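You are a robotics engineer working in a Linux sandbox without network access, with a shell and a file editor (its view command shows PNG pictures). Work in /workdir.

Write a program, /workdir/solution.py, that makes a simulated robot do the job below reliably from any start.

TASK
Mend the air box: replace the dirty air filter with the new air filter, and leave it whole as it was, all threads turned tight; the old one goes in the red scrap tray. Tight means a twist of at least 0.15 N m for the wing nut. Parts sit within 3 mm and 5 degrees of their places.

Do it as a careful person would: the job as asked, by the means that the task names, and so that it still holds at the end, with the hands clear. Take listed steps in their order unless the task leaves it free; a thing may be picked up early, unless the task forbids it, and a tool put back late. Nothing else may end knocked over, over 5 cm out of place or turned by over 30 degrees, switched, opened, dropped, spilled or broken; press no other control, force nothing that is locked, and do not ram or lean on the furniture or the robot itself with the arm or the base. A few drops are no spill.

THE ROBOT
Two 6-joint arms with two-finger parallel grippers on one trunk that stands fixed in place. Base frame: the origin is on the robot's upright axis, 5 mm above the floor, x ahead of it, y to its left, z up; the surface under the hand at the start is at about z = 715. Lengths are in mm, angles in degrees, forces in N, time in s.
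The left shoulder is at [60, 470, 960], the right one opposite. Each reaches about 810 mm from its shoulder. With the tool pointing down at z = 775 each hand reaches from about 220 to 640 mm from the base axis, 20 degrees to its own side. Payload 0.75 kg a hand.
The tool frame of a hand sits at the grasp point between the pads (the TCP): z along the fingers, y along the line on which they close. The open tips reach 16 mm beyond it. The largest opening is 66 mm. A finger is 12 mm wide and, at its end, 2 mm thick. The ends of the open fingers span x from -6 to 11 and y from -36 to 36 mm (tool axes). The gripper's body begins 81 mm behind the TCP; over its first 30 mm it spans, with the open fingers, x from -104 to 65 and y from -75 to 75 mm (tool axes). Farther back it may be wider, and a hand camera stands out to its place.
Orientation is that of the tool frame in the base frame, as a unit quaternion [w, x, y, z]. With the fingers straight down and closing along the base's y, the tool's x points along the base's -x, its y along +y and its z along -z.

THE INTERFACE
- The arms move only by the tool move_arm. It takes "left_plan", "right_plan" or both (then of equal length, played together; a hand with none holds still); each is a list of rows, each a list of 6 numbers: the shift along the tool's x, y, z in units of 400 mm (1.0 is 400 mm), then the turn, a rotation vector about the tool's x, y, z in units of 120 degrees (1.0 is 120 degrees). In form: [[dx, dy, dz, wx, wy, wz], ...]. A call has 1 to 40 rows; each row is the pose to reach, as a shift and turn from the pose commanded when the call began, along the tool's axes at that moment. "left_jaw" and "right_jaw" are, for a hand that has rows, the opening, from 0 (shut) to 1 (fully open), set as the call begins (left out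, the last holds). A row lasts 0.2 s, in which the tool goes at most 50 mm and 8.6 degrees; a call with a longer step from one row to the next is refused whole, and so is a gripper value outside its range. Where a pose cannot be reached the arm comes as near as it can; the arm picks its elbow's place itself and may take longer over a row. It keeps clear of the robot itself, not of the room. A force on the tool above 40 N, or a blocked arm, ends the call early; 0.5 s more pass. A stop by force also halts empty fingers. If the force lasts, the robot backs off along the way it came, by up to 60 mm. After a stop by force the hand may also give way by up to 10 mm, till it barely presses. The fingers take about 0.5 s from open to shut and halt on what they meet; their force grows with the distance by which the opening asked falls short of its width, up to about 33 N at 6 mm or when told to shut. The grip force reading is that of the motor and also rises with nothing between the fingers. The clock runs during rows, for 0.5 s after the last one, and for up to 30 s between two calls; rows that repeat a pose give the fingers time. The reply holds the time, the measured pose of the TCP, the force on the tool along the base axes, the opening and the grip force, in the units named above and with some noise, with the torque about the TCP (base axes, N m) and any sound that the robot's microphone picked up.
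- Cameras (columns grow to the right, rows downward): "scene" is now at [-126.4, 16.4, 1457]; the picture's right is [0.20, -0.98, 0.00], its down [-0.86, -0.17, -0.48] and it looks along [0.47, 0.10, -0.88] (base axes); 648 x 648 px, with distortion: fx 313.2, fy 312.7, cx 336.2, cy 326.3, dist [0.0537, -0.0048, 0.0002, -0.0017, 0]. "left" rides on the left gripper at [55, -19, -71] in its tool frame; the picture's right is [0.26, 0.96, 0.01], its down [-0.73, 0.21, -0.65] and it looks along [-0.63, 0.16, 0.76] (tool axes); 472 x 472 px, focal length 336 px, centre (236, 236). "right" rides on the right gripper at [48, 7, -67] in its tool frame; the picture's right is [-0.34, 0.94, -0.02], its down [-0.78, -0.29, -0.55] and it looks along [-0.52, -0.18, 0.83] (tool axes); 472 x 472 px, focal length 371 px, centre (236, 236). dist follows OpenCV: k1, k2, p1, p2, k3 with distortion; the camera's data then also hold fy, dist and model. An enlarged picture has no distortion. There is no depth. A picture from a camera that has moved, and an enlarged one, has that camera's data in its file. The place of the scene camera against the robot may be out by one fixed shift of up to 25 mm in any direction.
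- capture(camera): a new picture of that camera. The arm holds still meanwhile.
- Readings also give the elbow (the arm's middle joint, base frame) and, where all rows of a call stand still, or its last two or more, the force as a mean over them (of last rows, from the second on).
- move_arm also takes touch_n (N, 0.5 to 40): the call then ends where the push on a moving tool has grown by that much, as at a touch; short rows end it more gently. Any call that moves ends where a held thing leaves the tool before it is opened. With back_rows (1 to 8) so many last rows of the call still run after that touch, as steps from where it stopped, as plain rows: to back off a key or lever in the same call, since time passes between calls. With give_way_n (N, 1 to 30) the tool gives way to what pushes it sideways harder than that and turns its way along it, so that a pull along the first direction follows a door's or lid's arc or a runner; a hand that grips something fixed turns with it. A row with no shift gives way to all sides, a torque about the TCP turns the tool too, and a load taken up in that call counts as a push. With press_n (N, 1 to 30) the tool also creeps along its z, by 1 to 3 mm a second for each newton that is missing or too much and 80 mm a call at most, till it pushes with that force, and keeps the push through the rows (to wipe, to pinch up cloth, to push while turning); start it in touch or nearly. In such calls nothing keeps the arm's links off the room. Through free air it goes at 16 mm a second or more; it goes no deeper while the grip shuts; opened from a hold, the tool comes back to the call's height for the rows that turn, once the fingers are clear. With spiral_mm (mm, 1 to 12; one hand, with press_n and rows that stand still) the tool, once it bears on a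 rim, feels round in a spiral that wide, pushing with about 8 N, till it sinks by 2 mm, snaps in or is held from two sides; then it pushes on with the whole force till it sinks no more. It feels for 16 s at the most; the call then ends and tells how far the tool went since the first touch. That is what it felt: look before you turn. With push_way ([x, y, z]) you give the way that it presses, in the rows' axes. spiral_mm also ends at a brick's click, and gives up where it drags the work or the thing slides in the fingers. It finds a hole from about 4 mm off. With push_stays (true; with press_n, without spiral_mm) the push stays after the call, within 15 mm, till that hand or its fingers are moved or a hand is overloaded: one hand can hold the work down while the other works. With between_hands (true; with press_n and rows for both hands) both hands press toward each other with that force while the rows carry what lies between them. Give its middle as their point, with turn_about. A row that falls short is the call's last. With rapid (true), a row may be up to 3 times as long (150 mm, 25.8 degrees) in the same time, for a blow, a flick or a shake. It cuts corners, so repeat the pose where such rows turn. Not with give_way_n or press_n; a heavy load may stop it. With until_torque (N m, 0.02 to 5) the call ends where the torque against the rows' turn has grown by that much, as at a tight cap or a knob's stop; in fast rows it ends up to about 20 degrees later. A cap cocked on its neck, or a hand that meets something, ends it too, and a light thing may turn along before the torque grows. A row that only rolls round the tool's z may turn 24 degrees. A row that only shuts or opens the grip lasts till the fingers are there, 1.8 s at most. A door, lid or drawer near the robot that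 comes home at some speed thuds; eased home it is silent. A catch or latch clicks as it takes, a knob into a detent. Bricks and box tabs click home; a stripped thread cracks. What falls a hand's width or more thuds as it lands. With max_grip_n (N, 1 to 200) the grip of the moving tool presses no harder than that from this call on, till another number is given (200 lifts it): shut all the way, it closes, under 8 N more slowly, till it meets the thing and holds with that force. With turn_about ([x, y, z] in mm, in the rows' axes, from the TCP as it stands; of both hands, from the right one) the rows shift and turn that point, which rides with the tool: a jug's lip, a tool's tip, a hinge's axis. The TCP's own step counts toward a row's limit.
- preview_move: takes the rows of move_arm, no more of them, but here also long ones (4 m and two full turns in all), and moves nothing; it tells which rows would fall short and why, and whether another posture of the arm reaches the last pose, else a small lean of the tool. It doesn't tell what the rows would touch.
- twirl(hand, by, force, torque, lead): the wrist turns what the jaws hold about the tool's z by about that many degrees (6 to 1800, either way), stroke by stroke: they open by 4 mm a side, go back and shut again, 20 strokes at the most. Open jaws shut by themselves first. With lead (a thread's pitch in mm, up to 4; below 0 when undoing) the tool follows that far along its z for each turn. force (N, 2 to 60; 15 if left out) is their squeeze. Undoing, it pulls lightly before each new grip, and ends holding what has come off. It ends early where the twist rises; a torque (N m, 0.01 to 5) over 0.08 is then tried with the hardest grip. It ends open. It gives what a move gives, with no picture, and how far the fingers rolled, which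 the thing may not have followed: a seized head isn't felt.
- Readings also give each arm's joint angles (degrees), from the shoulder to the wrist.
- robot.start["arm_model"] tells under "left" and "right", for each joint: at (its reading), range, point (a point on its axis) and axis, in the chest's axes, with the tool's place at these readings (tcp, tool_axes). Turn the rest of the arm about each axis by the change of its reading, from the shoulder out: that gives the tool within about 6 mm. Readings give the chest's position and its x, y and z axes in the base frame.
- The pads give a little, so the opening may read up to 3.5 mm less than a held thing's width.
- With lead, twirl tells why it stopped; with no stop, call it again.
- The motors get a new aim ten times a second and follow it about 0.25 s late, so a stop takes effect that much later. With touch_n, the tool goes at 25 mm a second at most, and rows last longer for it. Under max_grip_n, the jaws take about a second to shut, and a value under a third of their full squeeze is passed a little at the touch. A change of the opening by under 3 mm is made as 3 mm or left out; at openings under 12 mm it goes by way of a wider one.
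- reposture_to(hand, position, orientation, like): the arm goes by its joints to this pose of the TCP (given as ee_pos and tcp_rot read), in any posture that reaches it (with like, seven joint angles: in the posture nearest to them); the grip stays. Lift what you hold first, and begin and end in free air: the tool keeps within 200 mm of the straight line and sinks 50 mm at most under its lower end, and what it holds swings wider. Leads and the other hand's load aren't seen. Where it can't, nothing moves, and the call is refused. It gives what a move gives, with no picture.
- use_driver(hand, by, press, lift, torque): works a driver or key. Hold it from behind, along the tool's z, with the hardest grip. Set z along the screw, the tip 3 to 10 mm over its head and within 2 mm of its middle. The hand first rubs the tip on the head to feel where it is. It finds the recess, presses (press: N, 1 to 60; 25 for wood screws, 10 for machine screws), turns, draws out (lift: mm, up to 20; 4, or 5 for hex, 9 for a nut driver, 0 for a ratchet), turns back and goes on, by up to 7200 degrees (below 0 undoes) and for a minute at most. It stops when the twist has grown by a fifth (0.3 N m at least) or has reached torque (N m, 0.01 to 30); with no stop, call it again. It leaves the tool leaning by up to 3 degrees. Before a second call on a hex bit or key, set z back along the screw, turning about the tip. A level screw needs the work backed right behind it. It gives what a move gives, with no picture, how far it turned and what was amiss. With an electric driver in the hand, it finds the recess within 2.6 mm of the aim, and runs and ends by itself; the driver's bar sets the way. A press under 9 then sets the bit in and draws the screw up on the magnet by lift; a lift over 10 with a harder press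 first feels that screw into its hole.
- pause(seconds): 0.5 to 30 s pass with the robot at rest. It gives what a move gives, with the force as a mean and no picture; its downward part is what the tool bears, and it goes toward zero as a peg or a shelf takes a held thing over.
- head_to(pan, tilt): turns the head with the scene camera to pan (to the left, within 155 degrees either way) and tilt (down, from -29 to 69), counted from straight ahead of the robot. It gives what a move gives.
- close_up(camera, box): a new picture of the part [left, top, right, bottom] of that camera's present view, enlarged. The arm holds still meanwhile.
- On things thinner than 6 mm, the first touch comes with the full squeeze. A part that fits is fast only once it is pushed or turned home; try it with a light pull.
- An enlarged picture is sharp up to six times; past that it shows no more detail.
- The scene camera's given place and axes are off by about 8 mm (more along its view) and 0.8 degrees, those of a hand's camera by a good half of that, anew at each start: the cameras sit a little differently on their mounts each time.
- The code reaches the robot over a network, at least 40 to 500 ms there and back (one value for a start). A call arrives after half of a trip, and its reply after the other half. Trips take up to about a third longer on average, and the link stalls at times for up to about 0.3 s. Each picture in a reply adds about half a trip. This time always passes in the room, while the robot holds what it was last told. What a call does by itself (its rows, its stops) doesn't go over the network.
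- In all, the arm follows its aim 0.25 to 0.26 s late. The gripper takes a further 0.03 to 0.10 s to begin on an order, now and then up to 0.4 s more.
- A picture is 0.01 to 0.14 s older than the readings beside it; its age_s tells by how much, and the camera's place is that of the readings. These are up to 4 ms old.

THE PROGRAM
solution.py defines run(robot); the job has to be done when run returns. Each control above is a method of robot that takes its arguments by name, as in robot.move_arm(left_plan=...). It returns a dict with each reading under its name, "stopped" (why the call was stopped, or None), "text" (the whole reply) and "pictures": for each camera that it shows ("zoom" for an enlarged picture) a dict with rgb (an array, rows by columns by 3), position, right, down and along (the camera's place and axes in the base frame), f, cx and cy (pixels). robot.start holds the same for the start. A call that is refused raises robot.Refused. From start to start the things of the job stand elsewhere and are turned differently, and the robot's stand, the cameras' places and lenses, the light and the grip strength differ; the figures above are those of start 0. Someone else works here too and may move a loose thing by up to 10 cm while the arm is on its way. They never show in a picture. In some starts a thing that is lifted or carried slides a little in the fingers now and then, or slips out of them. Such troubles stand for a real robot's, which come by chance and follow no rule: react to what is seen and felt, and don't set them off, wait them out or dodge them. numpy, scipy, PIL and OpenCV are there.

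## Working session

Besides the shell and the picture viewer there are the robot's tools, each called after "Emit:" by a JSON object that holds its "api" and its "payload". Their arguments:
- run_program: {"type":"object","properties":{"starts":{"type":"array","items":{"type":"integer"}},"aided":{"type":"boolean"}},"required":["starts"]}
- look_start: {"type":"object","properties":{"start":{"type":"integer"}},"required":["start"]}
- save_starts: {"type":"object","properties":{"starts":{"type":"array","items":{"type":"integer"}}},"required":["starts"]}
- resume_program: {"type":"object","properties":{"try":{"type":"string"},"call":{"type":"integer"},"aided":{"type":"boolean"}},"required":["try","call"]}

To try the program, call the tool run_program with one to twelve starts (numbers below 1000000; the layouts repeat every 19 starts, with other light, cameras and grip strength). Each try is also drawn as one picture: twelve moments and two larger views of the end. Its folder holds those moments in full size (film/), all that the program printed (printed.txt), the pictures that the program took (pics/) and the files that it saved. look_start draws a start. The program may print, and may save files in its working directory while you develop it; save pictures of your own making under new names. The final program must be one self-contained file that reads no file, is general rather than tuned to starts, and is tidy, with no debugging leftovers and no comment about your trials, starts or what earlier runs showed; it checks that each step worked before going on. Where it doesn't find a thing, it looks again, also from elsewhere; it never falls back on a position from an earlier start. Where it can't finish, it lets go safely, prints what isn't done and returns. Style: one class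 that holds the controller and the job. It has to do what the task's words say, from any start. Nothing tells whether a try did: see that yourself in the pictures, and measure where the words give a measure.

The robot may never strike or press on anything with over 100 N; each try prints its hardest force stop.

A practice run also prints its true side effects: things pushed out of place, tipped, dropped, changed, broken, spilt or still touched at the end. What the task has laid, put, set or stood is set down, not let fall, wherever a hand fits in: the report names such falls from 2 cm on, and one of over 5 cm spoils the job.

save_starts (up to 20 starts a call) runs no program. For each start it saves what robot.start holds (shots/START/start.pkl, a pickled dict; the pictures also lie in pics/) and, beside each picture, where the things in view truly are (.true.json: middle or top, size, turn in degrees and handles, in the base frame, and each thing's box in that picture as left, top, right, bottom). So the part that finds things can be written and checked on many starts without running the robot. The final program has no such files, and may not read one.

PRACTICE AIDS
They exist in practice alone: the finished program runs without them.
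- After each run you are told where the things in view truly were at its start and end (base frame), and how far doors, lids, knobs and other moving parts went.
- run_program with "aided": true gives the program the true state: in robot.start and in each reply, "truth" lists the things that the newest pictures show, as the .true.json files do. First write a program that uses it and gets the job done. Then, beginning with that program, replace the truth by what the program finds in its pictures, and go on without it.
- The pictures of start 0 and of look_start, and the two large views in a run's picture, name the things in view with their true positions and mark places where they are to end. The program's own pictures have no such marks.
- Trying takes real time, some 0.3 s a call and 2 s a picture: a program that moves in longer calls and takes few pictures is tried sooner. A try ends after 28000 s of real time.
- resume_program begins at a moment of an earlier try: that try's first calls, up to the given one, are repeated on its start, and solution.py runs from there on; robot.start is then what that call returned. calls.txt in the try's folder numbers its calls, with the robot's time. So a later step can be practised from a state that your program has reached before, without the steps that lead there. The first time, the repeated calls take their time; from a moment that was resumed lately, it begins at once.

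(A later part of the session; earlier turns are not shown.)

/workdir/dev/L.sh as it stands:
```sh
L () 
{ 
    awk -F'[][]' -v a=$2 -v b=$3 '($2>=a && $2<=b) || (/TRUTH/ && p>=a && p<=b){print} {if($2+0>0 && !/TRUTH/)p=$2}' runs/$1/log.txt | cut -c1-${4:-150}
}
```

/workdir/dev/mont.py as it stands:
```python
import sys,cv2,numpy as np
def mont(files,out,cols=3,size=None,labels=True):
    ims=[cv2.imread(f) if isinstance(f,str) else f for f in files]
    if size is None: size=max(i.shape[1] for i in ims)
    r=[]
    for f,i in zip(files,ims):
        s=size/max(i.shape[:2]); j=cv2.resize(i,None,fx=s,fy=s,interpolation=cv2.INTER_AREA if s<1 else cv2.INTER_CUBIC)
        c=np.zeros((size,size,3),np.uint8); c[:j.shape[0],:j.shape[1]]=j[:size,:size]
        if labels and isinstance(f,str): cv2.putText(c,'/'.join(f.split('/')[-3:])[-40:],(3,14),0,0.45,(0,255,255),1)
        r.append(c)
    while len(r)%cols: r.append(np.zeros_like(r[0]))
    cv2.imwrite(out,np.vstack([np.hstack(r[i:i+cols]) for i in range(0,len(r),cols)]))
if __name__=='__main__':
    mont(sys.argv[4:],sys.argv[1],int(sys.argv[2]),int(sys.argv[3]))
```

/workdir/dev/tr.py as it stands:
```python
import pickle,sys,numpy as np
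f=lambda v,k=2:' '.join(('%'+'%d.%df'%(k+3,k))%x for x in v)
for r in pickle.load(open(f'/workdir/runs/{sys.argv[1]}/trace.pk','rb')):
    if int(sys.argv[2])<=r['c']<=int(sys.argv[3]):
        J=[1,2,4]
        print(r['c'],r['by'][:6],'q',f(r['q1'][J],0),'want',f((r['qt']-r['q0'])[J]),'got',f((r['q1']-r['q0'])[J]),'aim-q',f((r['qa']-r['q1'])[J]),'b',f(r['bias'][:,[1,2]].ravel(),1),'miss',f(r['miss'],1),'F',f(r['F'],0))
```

```bash
cd /workdir && . dev/L.sh; L 032_start30 1100 1400 130 | awk '!/play W/ || (NR%4==0)' | head -170
```

```text
[1100]   #279 wfit_box s q 0.91 [428.3 -205.9 709.4 76.2 0] chg [0 0 0 0 0 0] 
[1100]   #280 watch_nut_secondnu s q 0.57 [411.4 -267.9 803.7 16.4 0.2] chg [-0.7 0.3 0 0 0 0.1] 
[1100]   #281 wfit_nut s q 0.79 [411.5 -268.1 803.7 16.4 0.2] chg [0.1 -0.2 0 0 0 0] 
[1100]   #282 wfit_stud s q 0.00 [413 -268.1 789.4 76.2 0] chg [0 0 0 0 0 0] 
[1101]   #283 wfit_box l q 0.71 [428.3 -206 709.4 76.2 0] chg [0 -0.1 0 0 0 -0.1] 
[1101]   #284 watch_nut_secondnu l q 0.51 [411.7 -266.5 803.7 16.6 0.2] chg [-0.4 1.7 0 0 0 0.3] 
[1101]   #285 wfit_nut l q 0.67 [411.7 -266.4 803.7 17.1 0.2] chg [-0.1 0.1 0 0 0 0.4] 
[1101]   #286 wfit_stud l q 0.45 [412.9 -268.1 789.4 76.2 0] chg [-0.1 0 0 0 0 0] 
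[1101]   observe True [-0.5 0.9 7.6 -59.7 0.4] true [0 1.6 7.1 -61 2] link [0.6 -1.5 -1]
[1103]   #287 wfit_box s q 0.91 [428.3 -205.9 709.4 76.3 0] chg [0 0 0 0 0 0] 
[1103]   #288 watch_nut_secondnu s q 0.61 [411.6 -265.6 804 15.5 0.4] chg [-1.4 2 0 0 0 -0.5] 
[1103]   #289 wfit_nut s q 0.79 [412.4 -267.4 804 16.3 0.4] chg [0.8 -1.8 0 0 0 0.8] 
[1103]   #290 wfit_stud s q 0.00 [413.1 -268.1 789.4 76.3 0] chg [0 0 0 0 0 0] 
[1104]   #291 wfit_box l q 0.69 [428.3 -205.8 709.4 76.2 0] chg [0 0.1 0 0 0 0] 
[1104]   #292 watch_nut_secondnu l q 0.50 [413.1 -268.1 804 16.2 0.4] chg [0.1 -0.4 0 0 0 0.2] 
[1104]   #293 wfit_nut l q 0.68 [413.1 -268 804 16.7 0.4] chg [-0.1 0.1 0 0 0 0.4] 
[1104]   #294 wfit_stud l q 0.44 [412.9 -268 789.4 76.2 0] chg [-0.2 0 0 0 0 0] 
[1104]   observe True [0.5 0.5 8.6 -59.9 0.5] true [0.2 0.7 9.1 -62 2] link [0.4 -1.4 -0.9]
[1106]   lower 0.2 xy [-0.1 -0.7] [2.1, 1.2, 11.5]
[1107]   #295 sight_hold_secondnu r q 0.88 [-0.5 0 21.5 178.4 179.6] chg [0.7 0.4 -0.6 0 -0.3 -0.6] 
[1107]   sight_hold True [-0.7 0 3] tilt [0 0.4]
[1108]   #296 wfit_box s q 0.91 [428.2 -205.9 709.4 76.2 0] chg [-0.2 0 0 0 0 -0.1] 
[1108]   #297 watch_nut_secondnu s q 0.51 [409.7 -265.4 796.3 16.9 0.2] chg [-2.5 3.1 0 0 0 -0.2] 
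[1108]   #298 wfit_nut s q 0.59 [410.9 -265.4 796.3 17.1 0.2] chg [1.2 0 0 0 0 0.2] 
[1108]   #299 wfit_stud s q 0.00 [412.9 -268.1 789.4 76.2 0] chg [0 0 0 0 0 0] 
[1109]   #300 wfit_box l q 0.72 [428.2 -205.9 709.4 76.3 0] chg [-0.1 0 0 0 0 0] 
[1109]   #301 watch_nut_secondnu l q 0.58 [412.8 -267.5 796.3 16.8 0.2] chg [0.6 1 0 0 0 -0.3] 
[1109]   #302 wfit_nut l q 0.69 [412.6 -267.4 796.3 16.9 0.2] chg [-0.2 0.2 0 0 0 0.1] 
[1109]   #303 wfit_stud l q 0.00 [413 -268 789.4 76.3 0] chg [0 0 0 0 0 0] 
[1109]   observe True [2.1 1.8 1.1 -59.2 0.3] true [0.2 0.7 0.1 -61 0] link [0 1.6 -0.7]
[1111] screw_on second wing nut right t 1448.5
[1114]   #304 sight_secondnu r q 0.97 [411.4 -266.6 797.3 17.6 0.2] chg [-0.5 0.7 0.1 0.2 0 1.1] 
[1118]   spin -180 q6 102.3 o 27.6 T -0.01 F [-0.9, 1.1, 7.8] [411.3 -266.7 815.5]
[1121]   #305 sight_secondnu r q 0.96 [411.4 -267.1 797 -161.8 0.2] chg [-0.4 1.3 1.6 0.2 0 0.1] 
[1129]   spin -180 q6 101.5 o 27.7 T 0.04 F [0.9, 0.9, 4.7] [411.4 -267.3 815.3]
[1132]   #306 sight_secondnu r q 0.97 [411.3 -267.2 796.3 19.2 0.2] chg [-0.7 0.5 1.4 0.2 0 0.1] 
[1138]   spin -180 q6 100.3 o 28.2 T 0.06 F [1.2, 2.4, -2.0] [410.4 -266.9 816.1]
[1141]   #307 sight_secondnu r q 0.96 [410.6 -267.2 795.7 -160.2 0.2] chg [-0.1 0.4 0.5 0.2 -0.1 -0.1] 
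[1144]   spin -180 q6 99.8 o 28.1 T 0.06 F [0.4, 0.5, -1.0] [410.1 -267.5 815.6]
[1147]   #308 sight_secondnu r q 0.97 [410.2 -267.2 795 20.2 0.2] chg [-0.3 1.2 0 0.2 0 0.2] 
[1151]   spin -180 q6 99.2 o 27.8 T 0.02 F [1.5, 2.0, -5.2] [409.9 -267.4 814.2]
[1154]   #309 sight_secondnu r q 0.97 [410.2 -267.4 794.7 -159.5 0.2] chg [-0.6 1.1 0.2 0.2 0 -0.6] 
[1157]   spin -180 q6 98.9 o 27.8 T -0.01 F [3.6, 2.2, 0.7] [410.1 -267.9 813.7]
[1160]   #310 sight_secondnu r q 0.97 [410 -267.5 794.1 21.1 0.2] chg [-0.2 1 -0.1 0.2 0 0.2] 
[1163]   spin -180 q6 99.0 o 27.8 T -0.05 F [5.6, 3.0, -0.6] [409.6 -267.8 813.2]
[1166]   #311 sight_secondnu r q 0.95 [409.3 -267.6 793.5 -158.1 0.2] chg [-0.5 1.1 0 0.2 0 0.3] 
[1170]   spin -180 q6 97.5 o 27.8 T 0.08 F [2.0, 3.5, -2.4] [408.4 -267.4 812.7]
[1173]   #312 sight_secondnu r q 0.96 [408.6 -267.6 793.1 22.6 0.2] chg [0.2 0.5 0.1 0.2 0 -0.1] 
[1176]   TEXT stopped in row 8 (right hand): the torque grew by the amount asked; the commanded pose is now the measured one ['sto
[1177]   spin -180 q6 12.7 o 28.1 T -0.01 F [-3.3, -2.1, -0.1] [408.4 -268.4 812.4]
[1177] wrench second wing nut -1 26 right t 1551.4
[1180]   #313 sight_secondnu r q 0.94 [409.2 -267.7 793.1 -71.5 0.2] chg [-0.2 0.4 0.2 0.1 -0.1 0.5] 
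[1187]   grip 11.7 33.2 [409.5 -262.7 812.3]
[1191]   play W o 11.7 T 0.12 F [-1.5, -3.6, 0.0] [409.1 -267.4 812.3]
[1195]   play W o 11.7 T 0.14 F [-6.6, -5.6, -0.8] [408.9 -267.3 812.6]
[1199]   play W o 11.7 T 0.15 F [-8.2, -7.5, -0.9] [408.9 -267.7 812.7]
[1203]   play W o 11.7 T 0.11 F [-8.5, -9.3, -0.2] [408.9 -267.5 812.5]
[1207]   play W o 11.7 T 0.16 F [-4.4, -6.3, -0.2] [409.1 -267.7 812.5]
[1211]   play W o 11.7 T 0.1 F [-3.3, -4.7, 0.2] [409.4 -267.9 812.4]
[1217]   #314 sight_secondnu r q 0.79 [409.5 -267.2 792.4 -9.9 0.1] chg [0.3 0.5 -0.7 0 -0.1 61.7] 
[1225]   TEXT stopped in row 29 (right hand): the torque grew by the amount asked; the commanded pose is now the measured one ['st
[1226]   spin -90 q6 32.6 o 28.2 T 0.06 F [-1.1, -1.1, 0.4] [410.3 -267.8 812.3]
[1226] wrench second wing nut -1 26 right t 1607.1
[1229]   #315 sight_secondnu r q 0.90 [409.8 -267.6 792 -93.2 0.2] chg [-0.4 -0.7 0 0.1 -0.1 -1.1] 
[1232]   settle poor [1.7 -0.6 -1.5 -0.1 0.4 -0.3]
[1233]   TEXT stopped in row 1 (right hand): the force on the tool passed its limit at 42 N (the readings are from after the stop)
[1233]   grip 22.1 0.1 [410.3 -262.5 812.2]
[1236]   #316 sight_secondnu r q 0.95 [408.8 -267.9 792.2 -92.3 0.2] chg [-0.9 -0.3 0.2 0.2 0 0.9] 
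[1244]   TEXT stopped in row 3 (right hand): the torque grew by the amount asked; the commanded pose is now the measured one ['sto
[1245]   spin -90 q6 -144.7 o 28.3 T -0.14 F [-1.1, 0.8, 2.8] [409.9 -267.6 812.4]
[1245] wrench second wing nut -1 26 right t 1627.4
[1248]   #317 sight_secondnu r q 0.92 [409.4 -267.3 792.4 -95.2 0.2] chg [0.7 0.5 0.2 0.1 -0.1 -0.8] 
[1253]   settle poor [1.6 -1.5 -1.2 0 0.1 -0.8]
[1254]   grip 11.7 33.2 [413 -262.4 811.9]
[1257]   play W o 11.7 T 0.11 F [-2.8, -4.3, 8.5] [410.8 -266.3 811.8]
[1261]   play W o 11.7 T 0.09 F [-5.9, -6.4, 5.6] [410.9 -266.4 812.1]
[1265]   play W o 11.7 T 0.25 F [-10.6, -7.0, 3.6] [411.3 -266.6 812.1]
[1269]   play W o 11.7 T 0.21 F [-4.3, -4.7, 7.9] [411.4 -266.6 812]
[1273]   play W o 11.7 T 0.27 F [-5.2, -5.1, 11.4] [411.4 -266.8 812]
[1277]   play W o 11.7 T 0.17 F [0.5, -2.6, 13.0] [411.6 -266.8 812.1]
[1281]   play W o 11.7 T 0.15 F [-0.2, -2.8, 13.3] [411.6 -267 812]
[1284]   #318 sight_secondnu r q 0.85 [408.1 -265.5 789.2 -15.8 0.1] chg [-1.3 1.8 -3.2 0.1 -0.1 79.4] 
[1291]   settle poor [-3 -2 -2.9 0.6 -0.4 -0.5]
[1294]   TEXT stopped in row 3 (right hand): the torque grew by the amount asked; the commanded pose is now the measured one ['sto
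[1295]   spin -90 q6 -42.8 o 28.3 T 0.07 F [8.1, -0.1, 6.4] [410.1 -265 812.5]
[1295] wrench second wing nut -1 26 right t 1677.3
[1298]   #319 sight_secondnu r q 0.94 [409.4 -266.3 791.7 -18.5 0.2] chg [1.1 -0.6 2.9 0.2 0 -1.3] 
[1301]   settle poor [-1.8 -1.9 -1.6 0.7 0 0.1]
[1302]   grip 11.7 33.1 [405.7 -263.7 811.8]
[1307]   play W o 11.7 T -0.01 F [5.6, 0.4, 3.4] [409 -266.4 812.1]
[1311]   play W o 11.7 T 0.11 F [1.5, -2.9, 3.2] [408.7 -266.4 812.2]
[1315]   play W o 11.7 T 0.01 F [3.8, -2.5, 5.7] [408.7 -266.3 812.2]
[1319]   play W o 11.7 T 0.03 F [0.7, -3.7, 5.6] [409 -266.4 812.3]
[1323]   play W o 11.7 T 0.04 F [2.7, -4.1, 4.7] [408.9 -266.4 812.1]
[1327]   play W o 11.7 T 0.12 F [5.2, 0.4, 3.7] [409 -266.7 812.3]
[1332]   #320 sight_secondnu r q 0.88 [409 -266.6 791.3 33.8 0.1] chg [-0.4 -0.3 -0.5 0 0 52.4] 
[1335]   settle poor [-2.5 1.3 -0.2 -0.2 0 -0.1]
[1338]   TEXT stopped in row 3 (right hand): the torque grew by the amount asked; the commanded pose is now the measured one ['sto
[1339]   spin -90 q6 -90.3 o 28.4 T 0.0 F [2.6, 0.1, 9.3] [409 -265.6 812]
[1339] wrench second wing nut -1 26 right t 1718.1
[1342]   #321 sight_secondnu r q 0.90 [410.5 -266.7 791.9 32.4 0] chg [1.9 -0.2 0.5 0 0 0.2] 
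[1343]   TEXT stopped in row 4 (right hand): the force on the tool passed its limit at 40 N (the readings are from after the stop)
[1343] !! screw_on InterruptedError('the arm was stopped: stopped in row 4 (right hand): the force on the tool passed its limit at
      TRUTH [('black air box', [425.0, -205.0, 762.0], -105.0, 0), ('new air filter', [423.0, -206.0, 759.0], 75.0, 0), ('grey air
[1343] PRINT Starting over, as the arm was stopped: stopped in row 4 (right hand): the force on the tool passed its limit at 40 N 
[1346] fasten second wing nut right t 1726.2
[1348]   #322 sight_airbox r q 0.84 [429.8 -203.5 711.5 76 0.7] chg [1.4 4 1.4 0.4 -0.5 -0.3] 
[1348]   #323 sight_secondnu r q 0.73 [411.2 -267.8 792.5 31.4 0] chg [-1.4 -0.9 -4.6 0 0 -1] 
[1354]   #324 sight_airbox r q 0.72 [421.8 -203 711.2 76.3 2.5] chg [-6.3 1.8 0.2 0.6 2.5 0.3] 
[1354]   #325 sight_secondnu r q 0.95 [411.1 -267.3 791.2 32 0.1] chg [-1.1 -0.9 -5.9 -0.1 -0.1 0.6] 
[1368]   #326 sight_secondnu r q 0.12 [408.2 -262.2 790.2 35.3 0.1] chg [-2.9 5.1 -1 0 0 3.3] 
[1368]   #327 sight_secondnu r q 0.95 [414 -244.8 792.6 37.7 0.3] chg [2.9 22.5 1.4 0.1 -0.1 5.7] 
[1369]   TEXT stopped in row 7 (right hand): the force on the tool passed its limit at 40 N (the readings are from after the stop)
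[1371]   #328 sight_secondnu r q 0.50 [414.5 -243.8 793.3 38.9 0.3] chg [0.5 1 0.7 0 0 1.2] 
[1371]   #329 sight_secondnu r q 0.62 [416.2 -234.9 790.3 81.7 0.3] chg [2.2 9.9 -2.3 0 0 44] 
[1371]   centre_camera [5.8 0 4.8] [3.7 -0.2 -6]
[1371] transfer second wing nut box right t 1762.6
[1371] screw_on second wing nut right t 1762.6
[1373]   #330 sight_secondnu r q 0.64 [418.2 -233.7 790.4 22.7 0] chg [1.9 1.2 0.1 0 0 -59] 
[1381]   grip 0.0 23.1 [415 -231.8 810.5]
[1384]   #331 sight_secondnu r q 0.05 [415.4 -234.4 790.3 22.7 0] chg [-2.8 -0.7 -0.2 0 0 0] 
[1384]   #332 sight_secondnu r q 0.83 [430.1 -202.5 790.6 31.6 0.1] chg [11.9 31.2 0.2 0 0 8.9] 
[1388]   grip 0.0 23.5 [424 -189.9 811.5]
[1391]   #333 sight_secondnu r q 0.16 [435.9 -197.2 791.1 84.6 0] chg [5.8 5.3 0.5 0 0 53] 
[1391]   #334 sight_secondnu r q 0.50 [413.5 -88.4 793 89.4 0] chg [-16.6 114.1 2.4 0 0 57.8] 
[1391] !! screw_on InterruptedError('the second wing nut is not where it was') 
      TRUTH [('black air box', [454.0, -101.0, 762.0], -86.0, 0), ('new air filter', [454.0, -102.0, 759.0], 94.0, 0), ('grey air 
[1391] PRINT Starting over, as the second wing nut is not where it was.
[1394] find second wing nut right t 1791.2
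[1400]   #335 registered_ s q 0.83 [461.7 -100.4 710.9 95 0.1] chg [34.3 103.9 -0.3 0 0.1 18.7] 
```

```bash
cd /workdir && python3 dev/tr.py 032_start30 1225 1392 | cut -c1-160; sed -n 1343,1372p runs/032_start30/calls.txt | cut -c1-100; cd runs/032_start30; python3 ../../dev/mont.py ../../pics/m.png 4 400 321_* 324_* 325_* 326_* 327_* 329_* 330_* 332_*
```

```text
1230 settle q  25 105  51 want  0.85 -1.02  0.29 got  0.63 -1.01  0.72 aim-q  0.22 -0.80 -0.38 b -0.0  0.0  0.2  0.1 miss -0.1 -1.9  1.5 F -15 -12  13
1231 settle q  25 105  51 want  0.22 -0.01 -0.43 got  0.05 -0.09  0.17 aim-q  0.27 -0.23 -0.86 b  0.0  0.0  0.3  0.1 miss -0.1 -1.8  1.6 F  -6  -6  17
1232 settle q  25 105  51 want  0.16  0.08 -0.59 got  0.00  0.01 -0.01 aim-q  0.34  0.26 -1.11 b  0.1  0.0  0.3  0.2 miss -0.2 -1.8  1.5 F   0  -6  21
1237 settle q  25 106  51 want -0.65  1.16 -1.12 got -0.47  0.83 -0.55 aim-q -2.51  0.52 -1.09 b  0.1  0.0  0.3  0.2 miss -1.7  2.6  0.0 F  11   8  -3
1238 settle q  25 106  50 want -0.19  0.33 -0.56 got -0.26  0.57 -0.75 aim-q -2.33  0.11 -0.60 b -0.0  0.1  0.3  0.3 miss -1.3  0.5 -0.5 F  11   8  -3
1239 settle q  25 106  50 want  0.07 -0.24  0.19 got -0.00  0.00  0.02 aim-q  0.23 -1.00 -0.17 b  0.0  0.0  0.3  0.2 miss -1.3  0.3 -0.5 F -13  -6   9
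1240 settle q  25 106  50 want  0.07 -0.24  0.16 got  0.04 -0.07 -0.00 aim-q  0.23 -1.03 -0.10 b  0.0 -0.1  0.3  0.2 miss -0.9  0.4 -0.5 F -14  -7   9
1241 settle q  25 106  50 want  0.03 -0.17  0.16 got  0.09 -0.16  0.23 aim-q  0.15 -0.95 -0.25 b  0.0 -0.1  0.4  0.1 miss -0.8  0.4 -0.5 F -15  -9  10
1249 settle q  25 105  51 want  0.67 -0.80  0.52 got  0.46 -0.71  0.82 aim-q  0.39 -1.03 -0.52 b  0.0 -0.1  0.3  0.1 miss  0.3 -2.6  1.2 F -15 -15  15
1250 settle q  25 105  51 want  0.22 -0.09 -0.30 got  0.05 -0.07  0.02 aim-q  0.44 -1.00 -1.02 b  0.1 -0.2  0.4  0.1 miss  0.5 -2.2  1.2 F -15 -16  17
1251 settle q  25 105  51 want  0.17 -0.01 -0.32 got  0.01 -0.02  0.03 aim-q  0.51 -0.43 -1.19 b  0.1 -0.2  0.5  0.1 miss  0.5 -2.2  1.2 F  -4  -9  20
1252 settle q  25 105  51 want  0.16  0.00 -0.34 got  0.00 -0.00  0.01 aim-q  0.58 -0.42 -1.35 b  0.1 -0.2  0.6  0.1 miss  0.5 -2.2  1.2 F  -8 -13  20
1253 settle q  25 105  51 want  0.16  0.01 -0.35 got -0.04  0.06 -0.14 aim-q  0.69 -0.48 -1.37 b  0.2 -0.2  0.6  0.1 miss  0.6 -2.1  1.2 F  -6 -12  22
1286 settle q  25 106  49 want  0.01  0.77  0.91 got -0.14  0.23 -0.06 aim-q -0.71  0.67  0.41 b  0.2 -0.2  0.6  0.1 miss  7.3  2.6  3.3 F  11   1   5
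1287 settle q  25 106  49 want  0.15  0.54  0.97 got -0.01  0.02 -0.06 aim-q  0.68  0.90  0.74 b  0.2 -0.1  0.7  0.3 miss  7.0  3.1  3.2 F  12   1  15
1288 settle q  25 106  49 want  0.16  0.52  1.02 got  0.06 -0.06  0.43 aim-q  0.70  1.19  0.58 b  0.2  0.0  0.7  0.6 miss  5.7  2.6  2.9 F  11  -0  14
1289 settle q  25 106  49 want  0.10  0.58  0.59 got  0.02 -0.05  0.09 aim-q  0.72  1.50  0.76 b  0.3  0.1  0.8  0.8 miss  5.5  3.3  3.1 F  18   7  16
1290 settle q  25 106  49 want  0.08  0.63  0.51 got -0.08  0.23  0.20 aim-q  0.84  1.54  0.79 b  0.3  0.3  0.8  1.1 miss  3.8  1.4  2.5 F  15   8  15
1291 settle q  25 106  50 want  0.16  0.40  0.31 got -0.07  0.08  0.13 aim-q  0.98  1.64  0.80 b  0.3  0.3  0.9  1.3 miss  2.7  2.3  2.9 F  23  10  16
1299 settle q  25 106  50 want  0.25  0.08  0.10 got -0.05  0.14 -0.01 aim-q  1.05  1.25  0.73 b  0.3  0.3  0.9  1.3 miss -0.4  2.1  1.9 F  13  11  19
1300 settle q  25 106  50 want  0.30 -0.06  0.11 got  0.22 -0.44  0.53 aim-q  0.97 -0.10  0.25 b  0.4  0.3  1.0  1.3 miss -0.1  2.6  2.0 F  -6  -0  15
1301 settle q  25 107  49 want  0.08  0.37 -0.42 got -0.24  0.53 -0.87 aim-q  1.24  1.21 -0.25 b  0.4  0.5  1.1  1.3 miss -0.1  2.6  1.6 F   7   9  26
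1334 settle q  24 107  50 want -0.21  0.48  0.19 got -0.90  1.48  0.32 aim-q -1.33  0.36  0.36 b  0.4  0.5  1.1  1.3 miss -6.4 -0.2  0.9 F   9  10  -1
1335 settle q  25 106  50 want  0.69 -1.00 -0.13 got  0.58 -0.86  0.11 aim-q  1.15 -0.56 -0.96 b  0.6  0.4  1.2  1.1 miss -2.5  1.3  0.2 F -22 -10  23
1343 settle q  25 106  51 want  1.40 -2.01 -0.83 got  0.68 -1.21  0.02 aim-q -1.20 -0.20 -0.00 b  0.6  0.4  1.2  1.1 miss -8.7  1.6  2.0 F  12   7   2
1346 withdr q  21 105  57 want -3.95 -1.68  5.60 got -3.34 -1.06  6.20 aim-q -2.30 -1.05 -0.17 b  0.6  0.4  1.2  1.1 miss -7.6 -2.0 -6.8 F  -0  -1  -7
1347 travel q  20  95  67 want -1.80 -10.19  9.26 got -1.17 -9.66  9.90 aim-q -2.37 -0.95 -0.21 b  0.6  0.4  1.2  1.1 miss -7.0  0.1 -7.0 F  -0  -1  -8
1349 travel q  21 106  56 want -0.34  9.18 -11.49 got  0.72 10.78 -11.81 aim-q -0.00 -0.50 -0.40 b  0.6  0.4  1.2  1.1 miss -8.7 -7.7 -14.1 F   2   2   5
1350 settle q  22 106  54 want  0.09 -1.01 -1.41 got  1.28  0.01 -1.71 aim-q -0.14 -1.45 -0.42 b  0.6  0.4  1.2  1.1 miss -9.9  0.1 -12.7 F -10  -6   3
1351 settle q  21 106  54 want -1.19 -1.02  0.30 got -0.90 -0.17  0.64 aim-q -2.11 -1.55  0.14 b  0.5  0.1  0.9  0.9 miss -5.3 -5.6 -5.5 F  -1   1  -7
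1352 settle q  21 105  54 want -0.29 -0.85 -0.34 got -0.02 -0.63 -0.36 aim-q -2.22 -1.19 -0.64 b  0.4 -0.2  0.9  0.8 miss -3.7  2.1 -3.0 F   1  -0  -6
1353 settle q  21 105  54 want -0.28 -0.23  0.02 got -0.11 -0.17 -0.04 aim-q -2.23 -1.12 -0.10 b  0.3 -0.3  0.8  0.8 miss  0.3 -1.6 -1.4 F  -2  -1  -8
1356 settle q  24 104  55 want  2.33 -1.06  0.33 got  3.10 -0.95  0.55 aim-q -0.15 -1.21  0.12 b  0.2 -0.3  0.8  0.8 miss -3.0 -1.6 -5.9 F -11  -6   2
1357 settle q  24 104  54 want -0.77 -0.11 -0.23 got -0.68 -0.09 -0.43 aim-q -2.41 -1.16 -0.48 b  0.1 -0.3  0.5  0.7 miss -0.5  1.7 -0.7 F   0   0  -7
1358 settle q  23 104  55 want -0.09 -0.02  0.20 got -0.27  0.42  0.16 aim-q -2.18 -0.63  0.33 b  0.0 -0.4  0.5  0.7 miss -1.5 -2.2 -0.5 F  11   7  -6
1359 settle q  24 104  54 want  0.18 -0.44  0.04 got  0.59 -0.07 -0.10 aim-q -0.04 -1.61 -0.00 b  0.1 -0.4  0.5  0.7 miss -2.9 -0.9 -4.4 F  -9  -7   2
1360 settle q  23 104  55 want -0.41 -0.37  0.14 got -0.50 -0.38  0.55 aim-q -2.28 -1.39 -0.08 b  0.0 -0.6  0.3  0.6 miss -0.9 -0.8  0.7 F  -2  -1  -9
1361 lower q  24 105  54 want  0.54  0.18 -1.04 got  0.79  1.27 -1.26 aim-q -0.04 -0.47 -0.41 b  0.1 -0.6  0.3  0.6 miss -6.0 -3.9 -6.0 F   3   1   6
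1362 lower q  25 104  53 want  0.30 -0.90 -0.50 got  0.53 -0.96 -0.71 aim-q -0.03 -1.34 -0.43 b  0.1 -0.6  0.3  0.6 miss  0.0  1.0 -1.5 F -10  -6   3
1363 lower q  25 106  52 want  0.32  0.23 -0.52 got  0.27  1.34 -0.83 aim-q  0.25 -0.50 -0.32 b  0.1 -0.6  0.3  0.6 miss -5.5 -3.3 -4.0 F   3   1  12
1364 lower q  26 104  52 want  0.62 -0.96 -0.40 got  0.65 -1.19 -0.23 aim-q  0.17 -1.17 -0.81 b  0.1 -0.6  0.3  0.6 miss  0.6  0.7  0.7 F -11  -8  11
1365 settle q  25 106  51 want -0.03  0.23 -0.17 got -0.64  1.10 -0.58 aim-q -1.74 -0.25 -0.23 b  0.1 -0.6  0.3  0.6 miss -2.7 -1.2  0.9 F  12   7  -1
1366 settle q  26 104  52 want  0.61 -0.87  0.41 got  0.61 -1.08  0.80 aim-q  0.31 -1.31 -0.17 b  0.3 -0.7  0.5  0.3 miss -0.1  0.2  0.8 F -14  -7   7
1375 settle q  29  98  55 want  3.11 -5.48  1.48 got  3.48 -5.70  1.78 aim-q -0.07 -1.21 -0.25 b  0.3 -0.6  0.5  0.4 miss  8.0 -13.3 -1.6 F -12 -20   7
1376 settle q  29  99  54 want -0.37  0.22 -0.30 got -0.37  0.70 -0.71 aim-q -2.24 -0.05 -0.18 b  0.3 -0.5  0.3  0.4 miss  6.9 -13.8 -1.7 F  18  -4  -2
1377 settle q  29  99  55 want  0.01 -0.48  0.41 got  0.03 -0.58  0.49 aim-q -1.08 -1.32 -0.08 b  0.3 -0.6  0.3  0.2 miss  4.0 -5.4  0.4 F  -7 -14  -1
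1378 settle q  29  99  54 want -0.02  0.10 -0.08 got -0.03  0.53 -0.54 aim-q -1.05 -0.20  0.04 b  0.3 -0.6  0.3  0.2 miss  2.0 -5.3 -1.6 F   3 -10   3
1379 settle q  29  98  55 want  0.01 -0.43  0.46 got  0.11 -0.89  0.82 aim-q -1.16 -1.01 -0.30 b  0.3 -0.7  0.3  0.0 miss  1.5  0.5  1.2 F -11 -17   0
1380 settle q  29  99  55 want -0.10  0.46 -0.36 got -0.02  0.42 -0.26 aim-q -2.35  0.17 -0.38 b  0.3 -0.5  0.3  0.1 miss -0.8  0.4 -0.5 F  12   4  -2
1385 settle q  34  91  59 want  4.18 -8.22  3.86 got  4.51 -8.27  4.32 aim-q -0.26 -1.20 -0.59 b  0.2 -0.5  0.3  0.1 miss  1.1 -4.9 -2.1 F -15 -22   7
1386 settle q  33  91  58 want -0.33  0.05 -0.47 got -0.28  0.47 -0.47 aim-q -2.54 -0.27 -0.43 b  0.1 -0.4  0.1  0.1 miss  0.4 -5.2 -2.0 F  15  -1  -2
1387 settle q  33  91  58 want -0.05 -0.43 -0.00 got  0.09 -0.59  0.04 aim-q -2.66 -1.15 -0.42 b  0.1 -0.5  0.1 -0.1 miss  0.2  0.7 -0.4 F  -4 -13  -5
1343 1722.3 s move_arm
1344 1723.2 s move_arm
1345 1724.2 s move_arm
1346 1726.2 s move_arm
1347 1729.2 s move_arm
1348 1729.5 s capture
1349 1735.1 s move_arm
1350 1736.5 s move_arm
1351 1738.0 s move_arm
1352 1739.2 s move_arm
1353 1740.4 s move_arm
1354 1740.5 s capture
1355 1742.0 s move_arm
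1356 1743.5 s move_arm
1357 1744.7 s move_arm
1358 1745.9 s move_arm
1359 1747.2 s move_arm
1360 1748.4 s move_arm
1361 1749.8 s move_arm
1362 1751.4 s move_arm
1363 1752.8 s move_arm
1364 1754.5 s move_arm
1365 1755.7 s move_arm
1366 1756.9 s move_arm
1367 1759.2 s move_arm
1368 1759.3 s capture
1369 1761.8 s move_arm
1370 1762.6 s move_arm
1371 1762.7 s capture
1372 1765.2 s move_arm
```

View /workdir/pics/m.png

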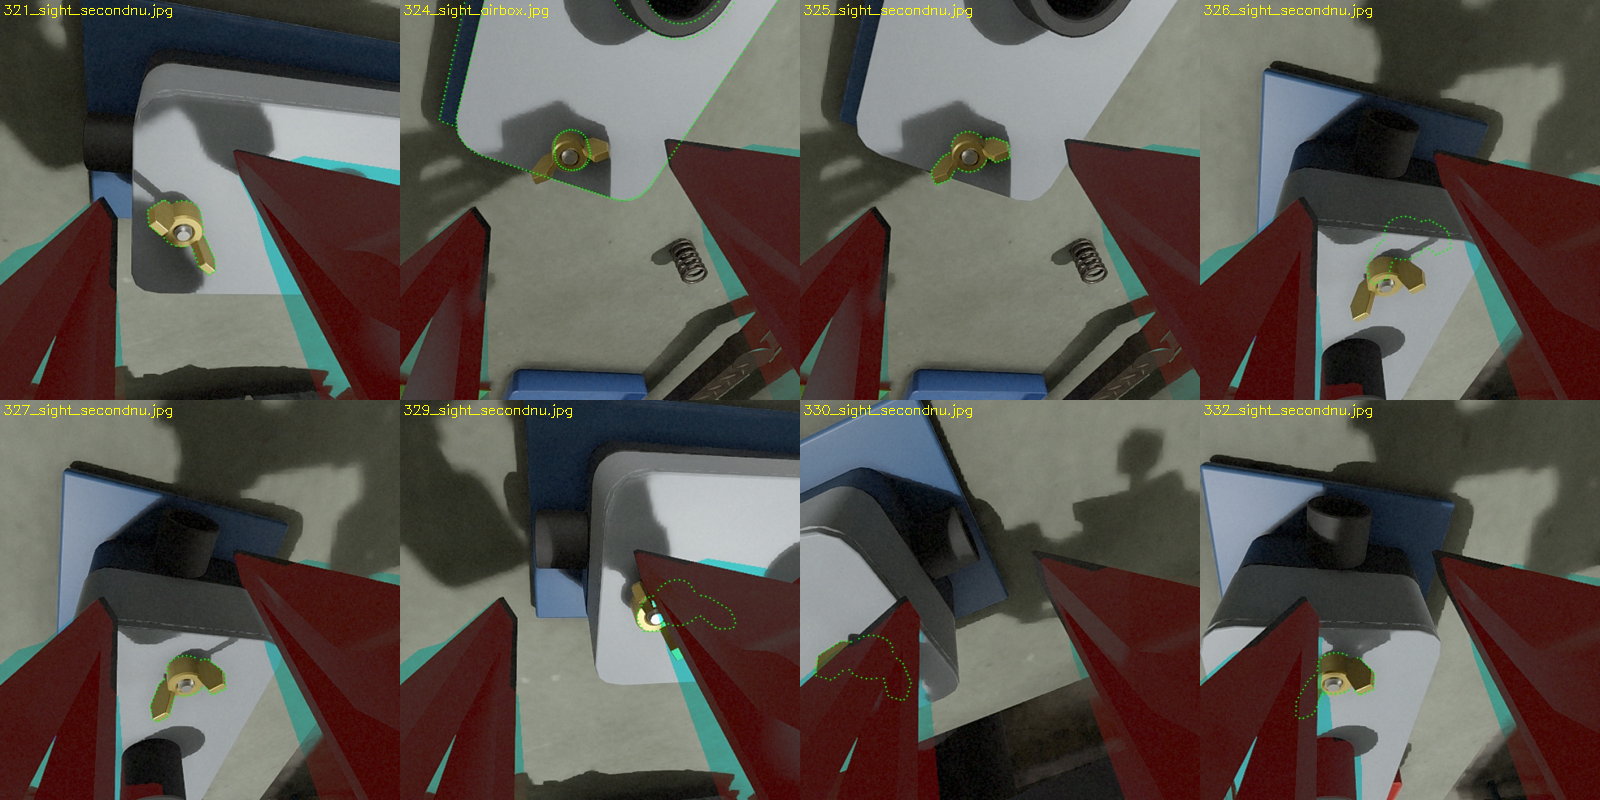

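```bash
cd /workdir && grep -h "calibrate_" runs/03[012]_*/log.txt | awk '{print $6}' | sort | uniq -c | tr '\n' ' '; echo; for d in runs/03[012]_*; do echo -n "${d##*start}: "; grep -h "  calibrate \|centre_camera" $d/log.txt | head -4 | awk -F'[][]' '{printf "[%s] ",$4}'; echo; done; cd runs/032_start30; python3 ../../dev/mont.py ../../pics/m.png 2 708 006_* 008_*
```

```text
      1 0.47       1 0.56       1 0.58       2 0.59       1 0.60       1 0.61       1 0.62       2 0.65       4 0.66       6 0.67       2 0.68       3 0.69       2 0.70       4 0.71       3 0.74       8 0.76       6 0.77       6 0.78       2 0.79       2 0.80       3 0.82       2 0.84       9 0.87       5 0.88       2 0.89       4 0.90       2 0.91       5 0.92       4 0.93       3 0.94      33 0.95 
21: [0.4 -4.3 -0.9] [-2.1 1.4 1.2] [-1 -4.6 -0.9] [-3.5 1.1 1.2] 
23: [-7.1 3.5 2] [3.2 0.5 3.7] [2 0.2 3.7] [1.9 0.3 3.7] 
24: [3.1 1 1.2] [-4.3 0 7.1] [-5.8 0 7.1] [-5.9 -0.1 7.1] 
25: [2.6 2.2 -2.7] [-3.5 -0.5 7.3] [1.5 2 -2.7] [-5.1 -1 7.3] 
26: [5.3 2 -1.1] [2.8 -2.5 -4.4] [3.8 1.8 -1.1] [3.9 1.8 -1.1] 
27: [6.8 1.7 -6.9] [-1.3 3.9 3.3] [-3 3.2 3.3] [5.1 2 -6.9] 
28: [-1.8 -5.5 8.7] [3.4 -0.1 -3.5] [1.6 -0.6 -3.5] [1.7 -0.2 -3.5] 
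32: [4.9 -0.3 -0.3] [-7.8 0.7 2.2] [-9.4 0.6 2.2] [-9.4 0.6 2.2] 
35: [-1.4 -3.6 -1.4] [9.1 -1.5 -7.3] [7.4 -1.7 -7.3] [7.6 -1.6 -7.3] 
37: [-2.9 2.9 9.5] [2.5 -0.2 -2] [1 -0.4 -2] [1 -0.5 -2] 
19: [5.4 -0.4 -5.3] [3.6 -1.3 -1.8] [3.8 -0.6 -5.3] [2.3 -1.2 -1.8] 
29: [5.4 0.7 1.3] [4.5 1.3 -6.8] [3.7 1.1 -6.8] [3.7 1.2 -6.8] 
30: 
31: [3.4 -1.4 -6.7] [-2.1 -4.1 3.2] [-3.8 -3.6 3.2] [-3.9 -3.6 3.2] 
33: [1.7 -3.5 -0.1] [2.6 1.2 0] [0.4 -3.7 -0.1] [1 1.9 0] 
34: [5.2 0 -3.6] [2.2 -3.4 4] [0.3 -2.8 4] [0.3 -3 4] 
36: [0.4 0.7 -1.2] [2.4 2.5 -5.1] [1.2 2.3 -5.1] [1.1 2.3 -5.1] 
39: [4.4 1.9 -3.2] [1.8 0 -4.2] [0.1 -0.6 -4.2] [3.4 2.1 -3.2] 
41: [11.2 5.4 -3.7] [2 -1.5 -8] [0.5 -2.6 -8] [0.2 -2.5 -8] 
42: [3.8 4.7 -7] [0.1 3 -1.1] [-1.2 2.8 -1.1] [-0.9 2.7 -1.1] 
54: [3.6 -1.6 -10.8] [1.3 3.3 -2.9] [0 2.8 -2.9] [-0.1 2.8 -2.9] 
56: [9.4 -1.1 -4.5] [-0.1 3.8 13.2] [-1.5 3.9 13.2] [-1.3 3.7 13.2] 
30: [3 -9.2 -5.2] [3.8 -0.3 4.8] [3.3 1.7 4.8] [3.8 2 4.8] 
34: [5.3 -0.2 -3.7] [2 -3.5 4.1] [0.3 -3 4.1] [0.3 -2.8 4.1] 
36: [0.4 0.9 -1.3] [2.6 2.3 -5] [1.2 2.5 -5] [1.3 2.4 -5] 
38: [-0.5 -2 0] [-1.2 0.7 2.1] [-2.5 -2.1 0] [-2.3 0.5 2.1] 
40: [-0.2 -0.5 -1] [-0.5 -0.8 0.3] [-1.8 -0.9 -1] [-2 -0.6 0.3] 
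43: [1.6 5.2 4.8] [-4.5 2.4 -0.2] [-5.7 2.7 -0.2] [-5.8 2.7 -0.2] 
44: [1.5 5.6 3] [-2.8 0.4 9.9] [0.6 5.1 3] [-4.4 0.5 9.9] 
45: [0.9 1.9 5.7] [3.3 -2.6 -4.3] [-0.5 2.2 5.7] [-0.4 2.3 5.7] 
46: [-3.8 -5.4 6.3] [-0.6 -0.2 4.8] [-1.9 -0.8 4.8] [-4.8 -5.3 6.3] 
47: [0 -6.3 -1.4] [6.6 0.4 -0.7] [4.6 0.3 -0.7] [3.8 -0.1 -0.7] 
48: [-6.3 4 0.8] [1.9 -0.6 -0.8] [0 -0.7 -0.8] [0.1 -0.9 -0.8] 
52: [2 -5.3 -3] [5.7 -0.7 -1] [0.4 -5.3 -3] [4.6 -0.4 -1] 
```

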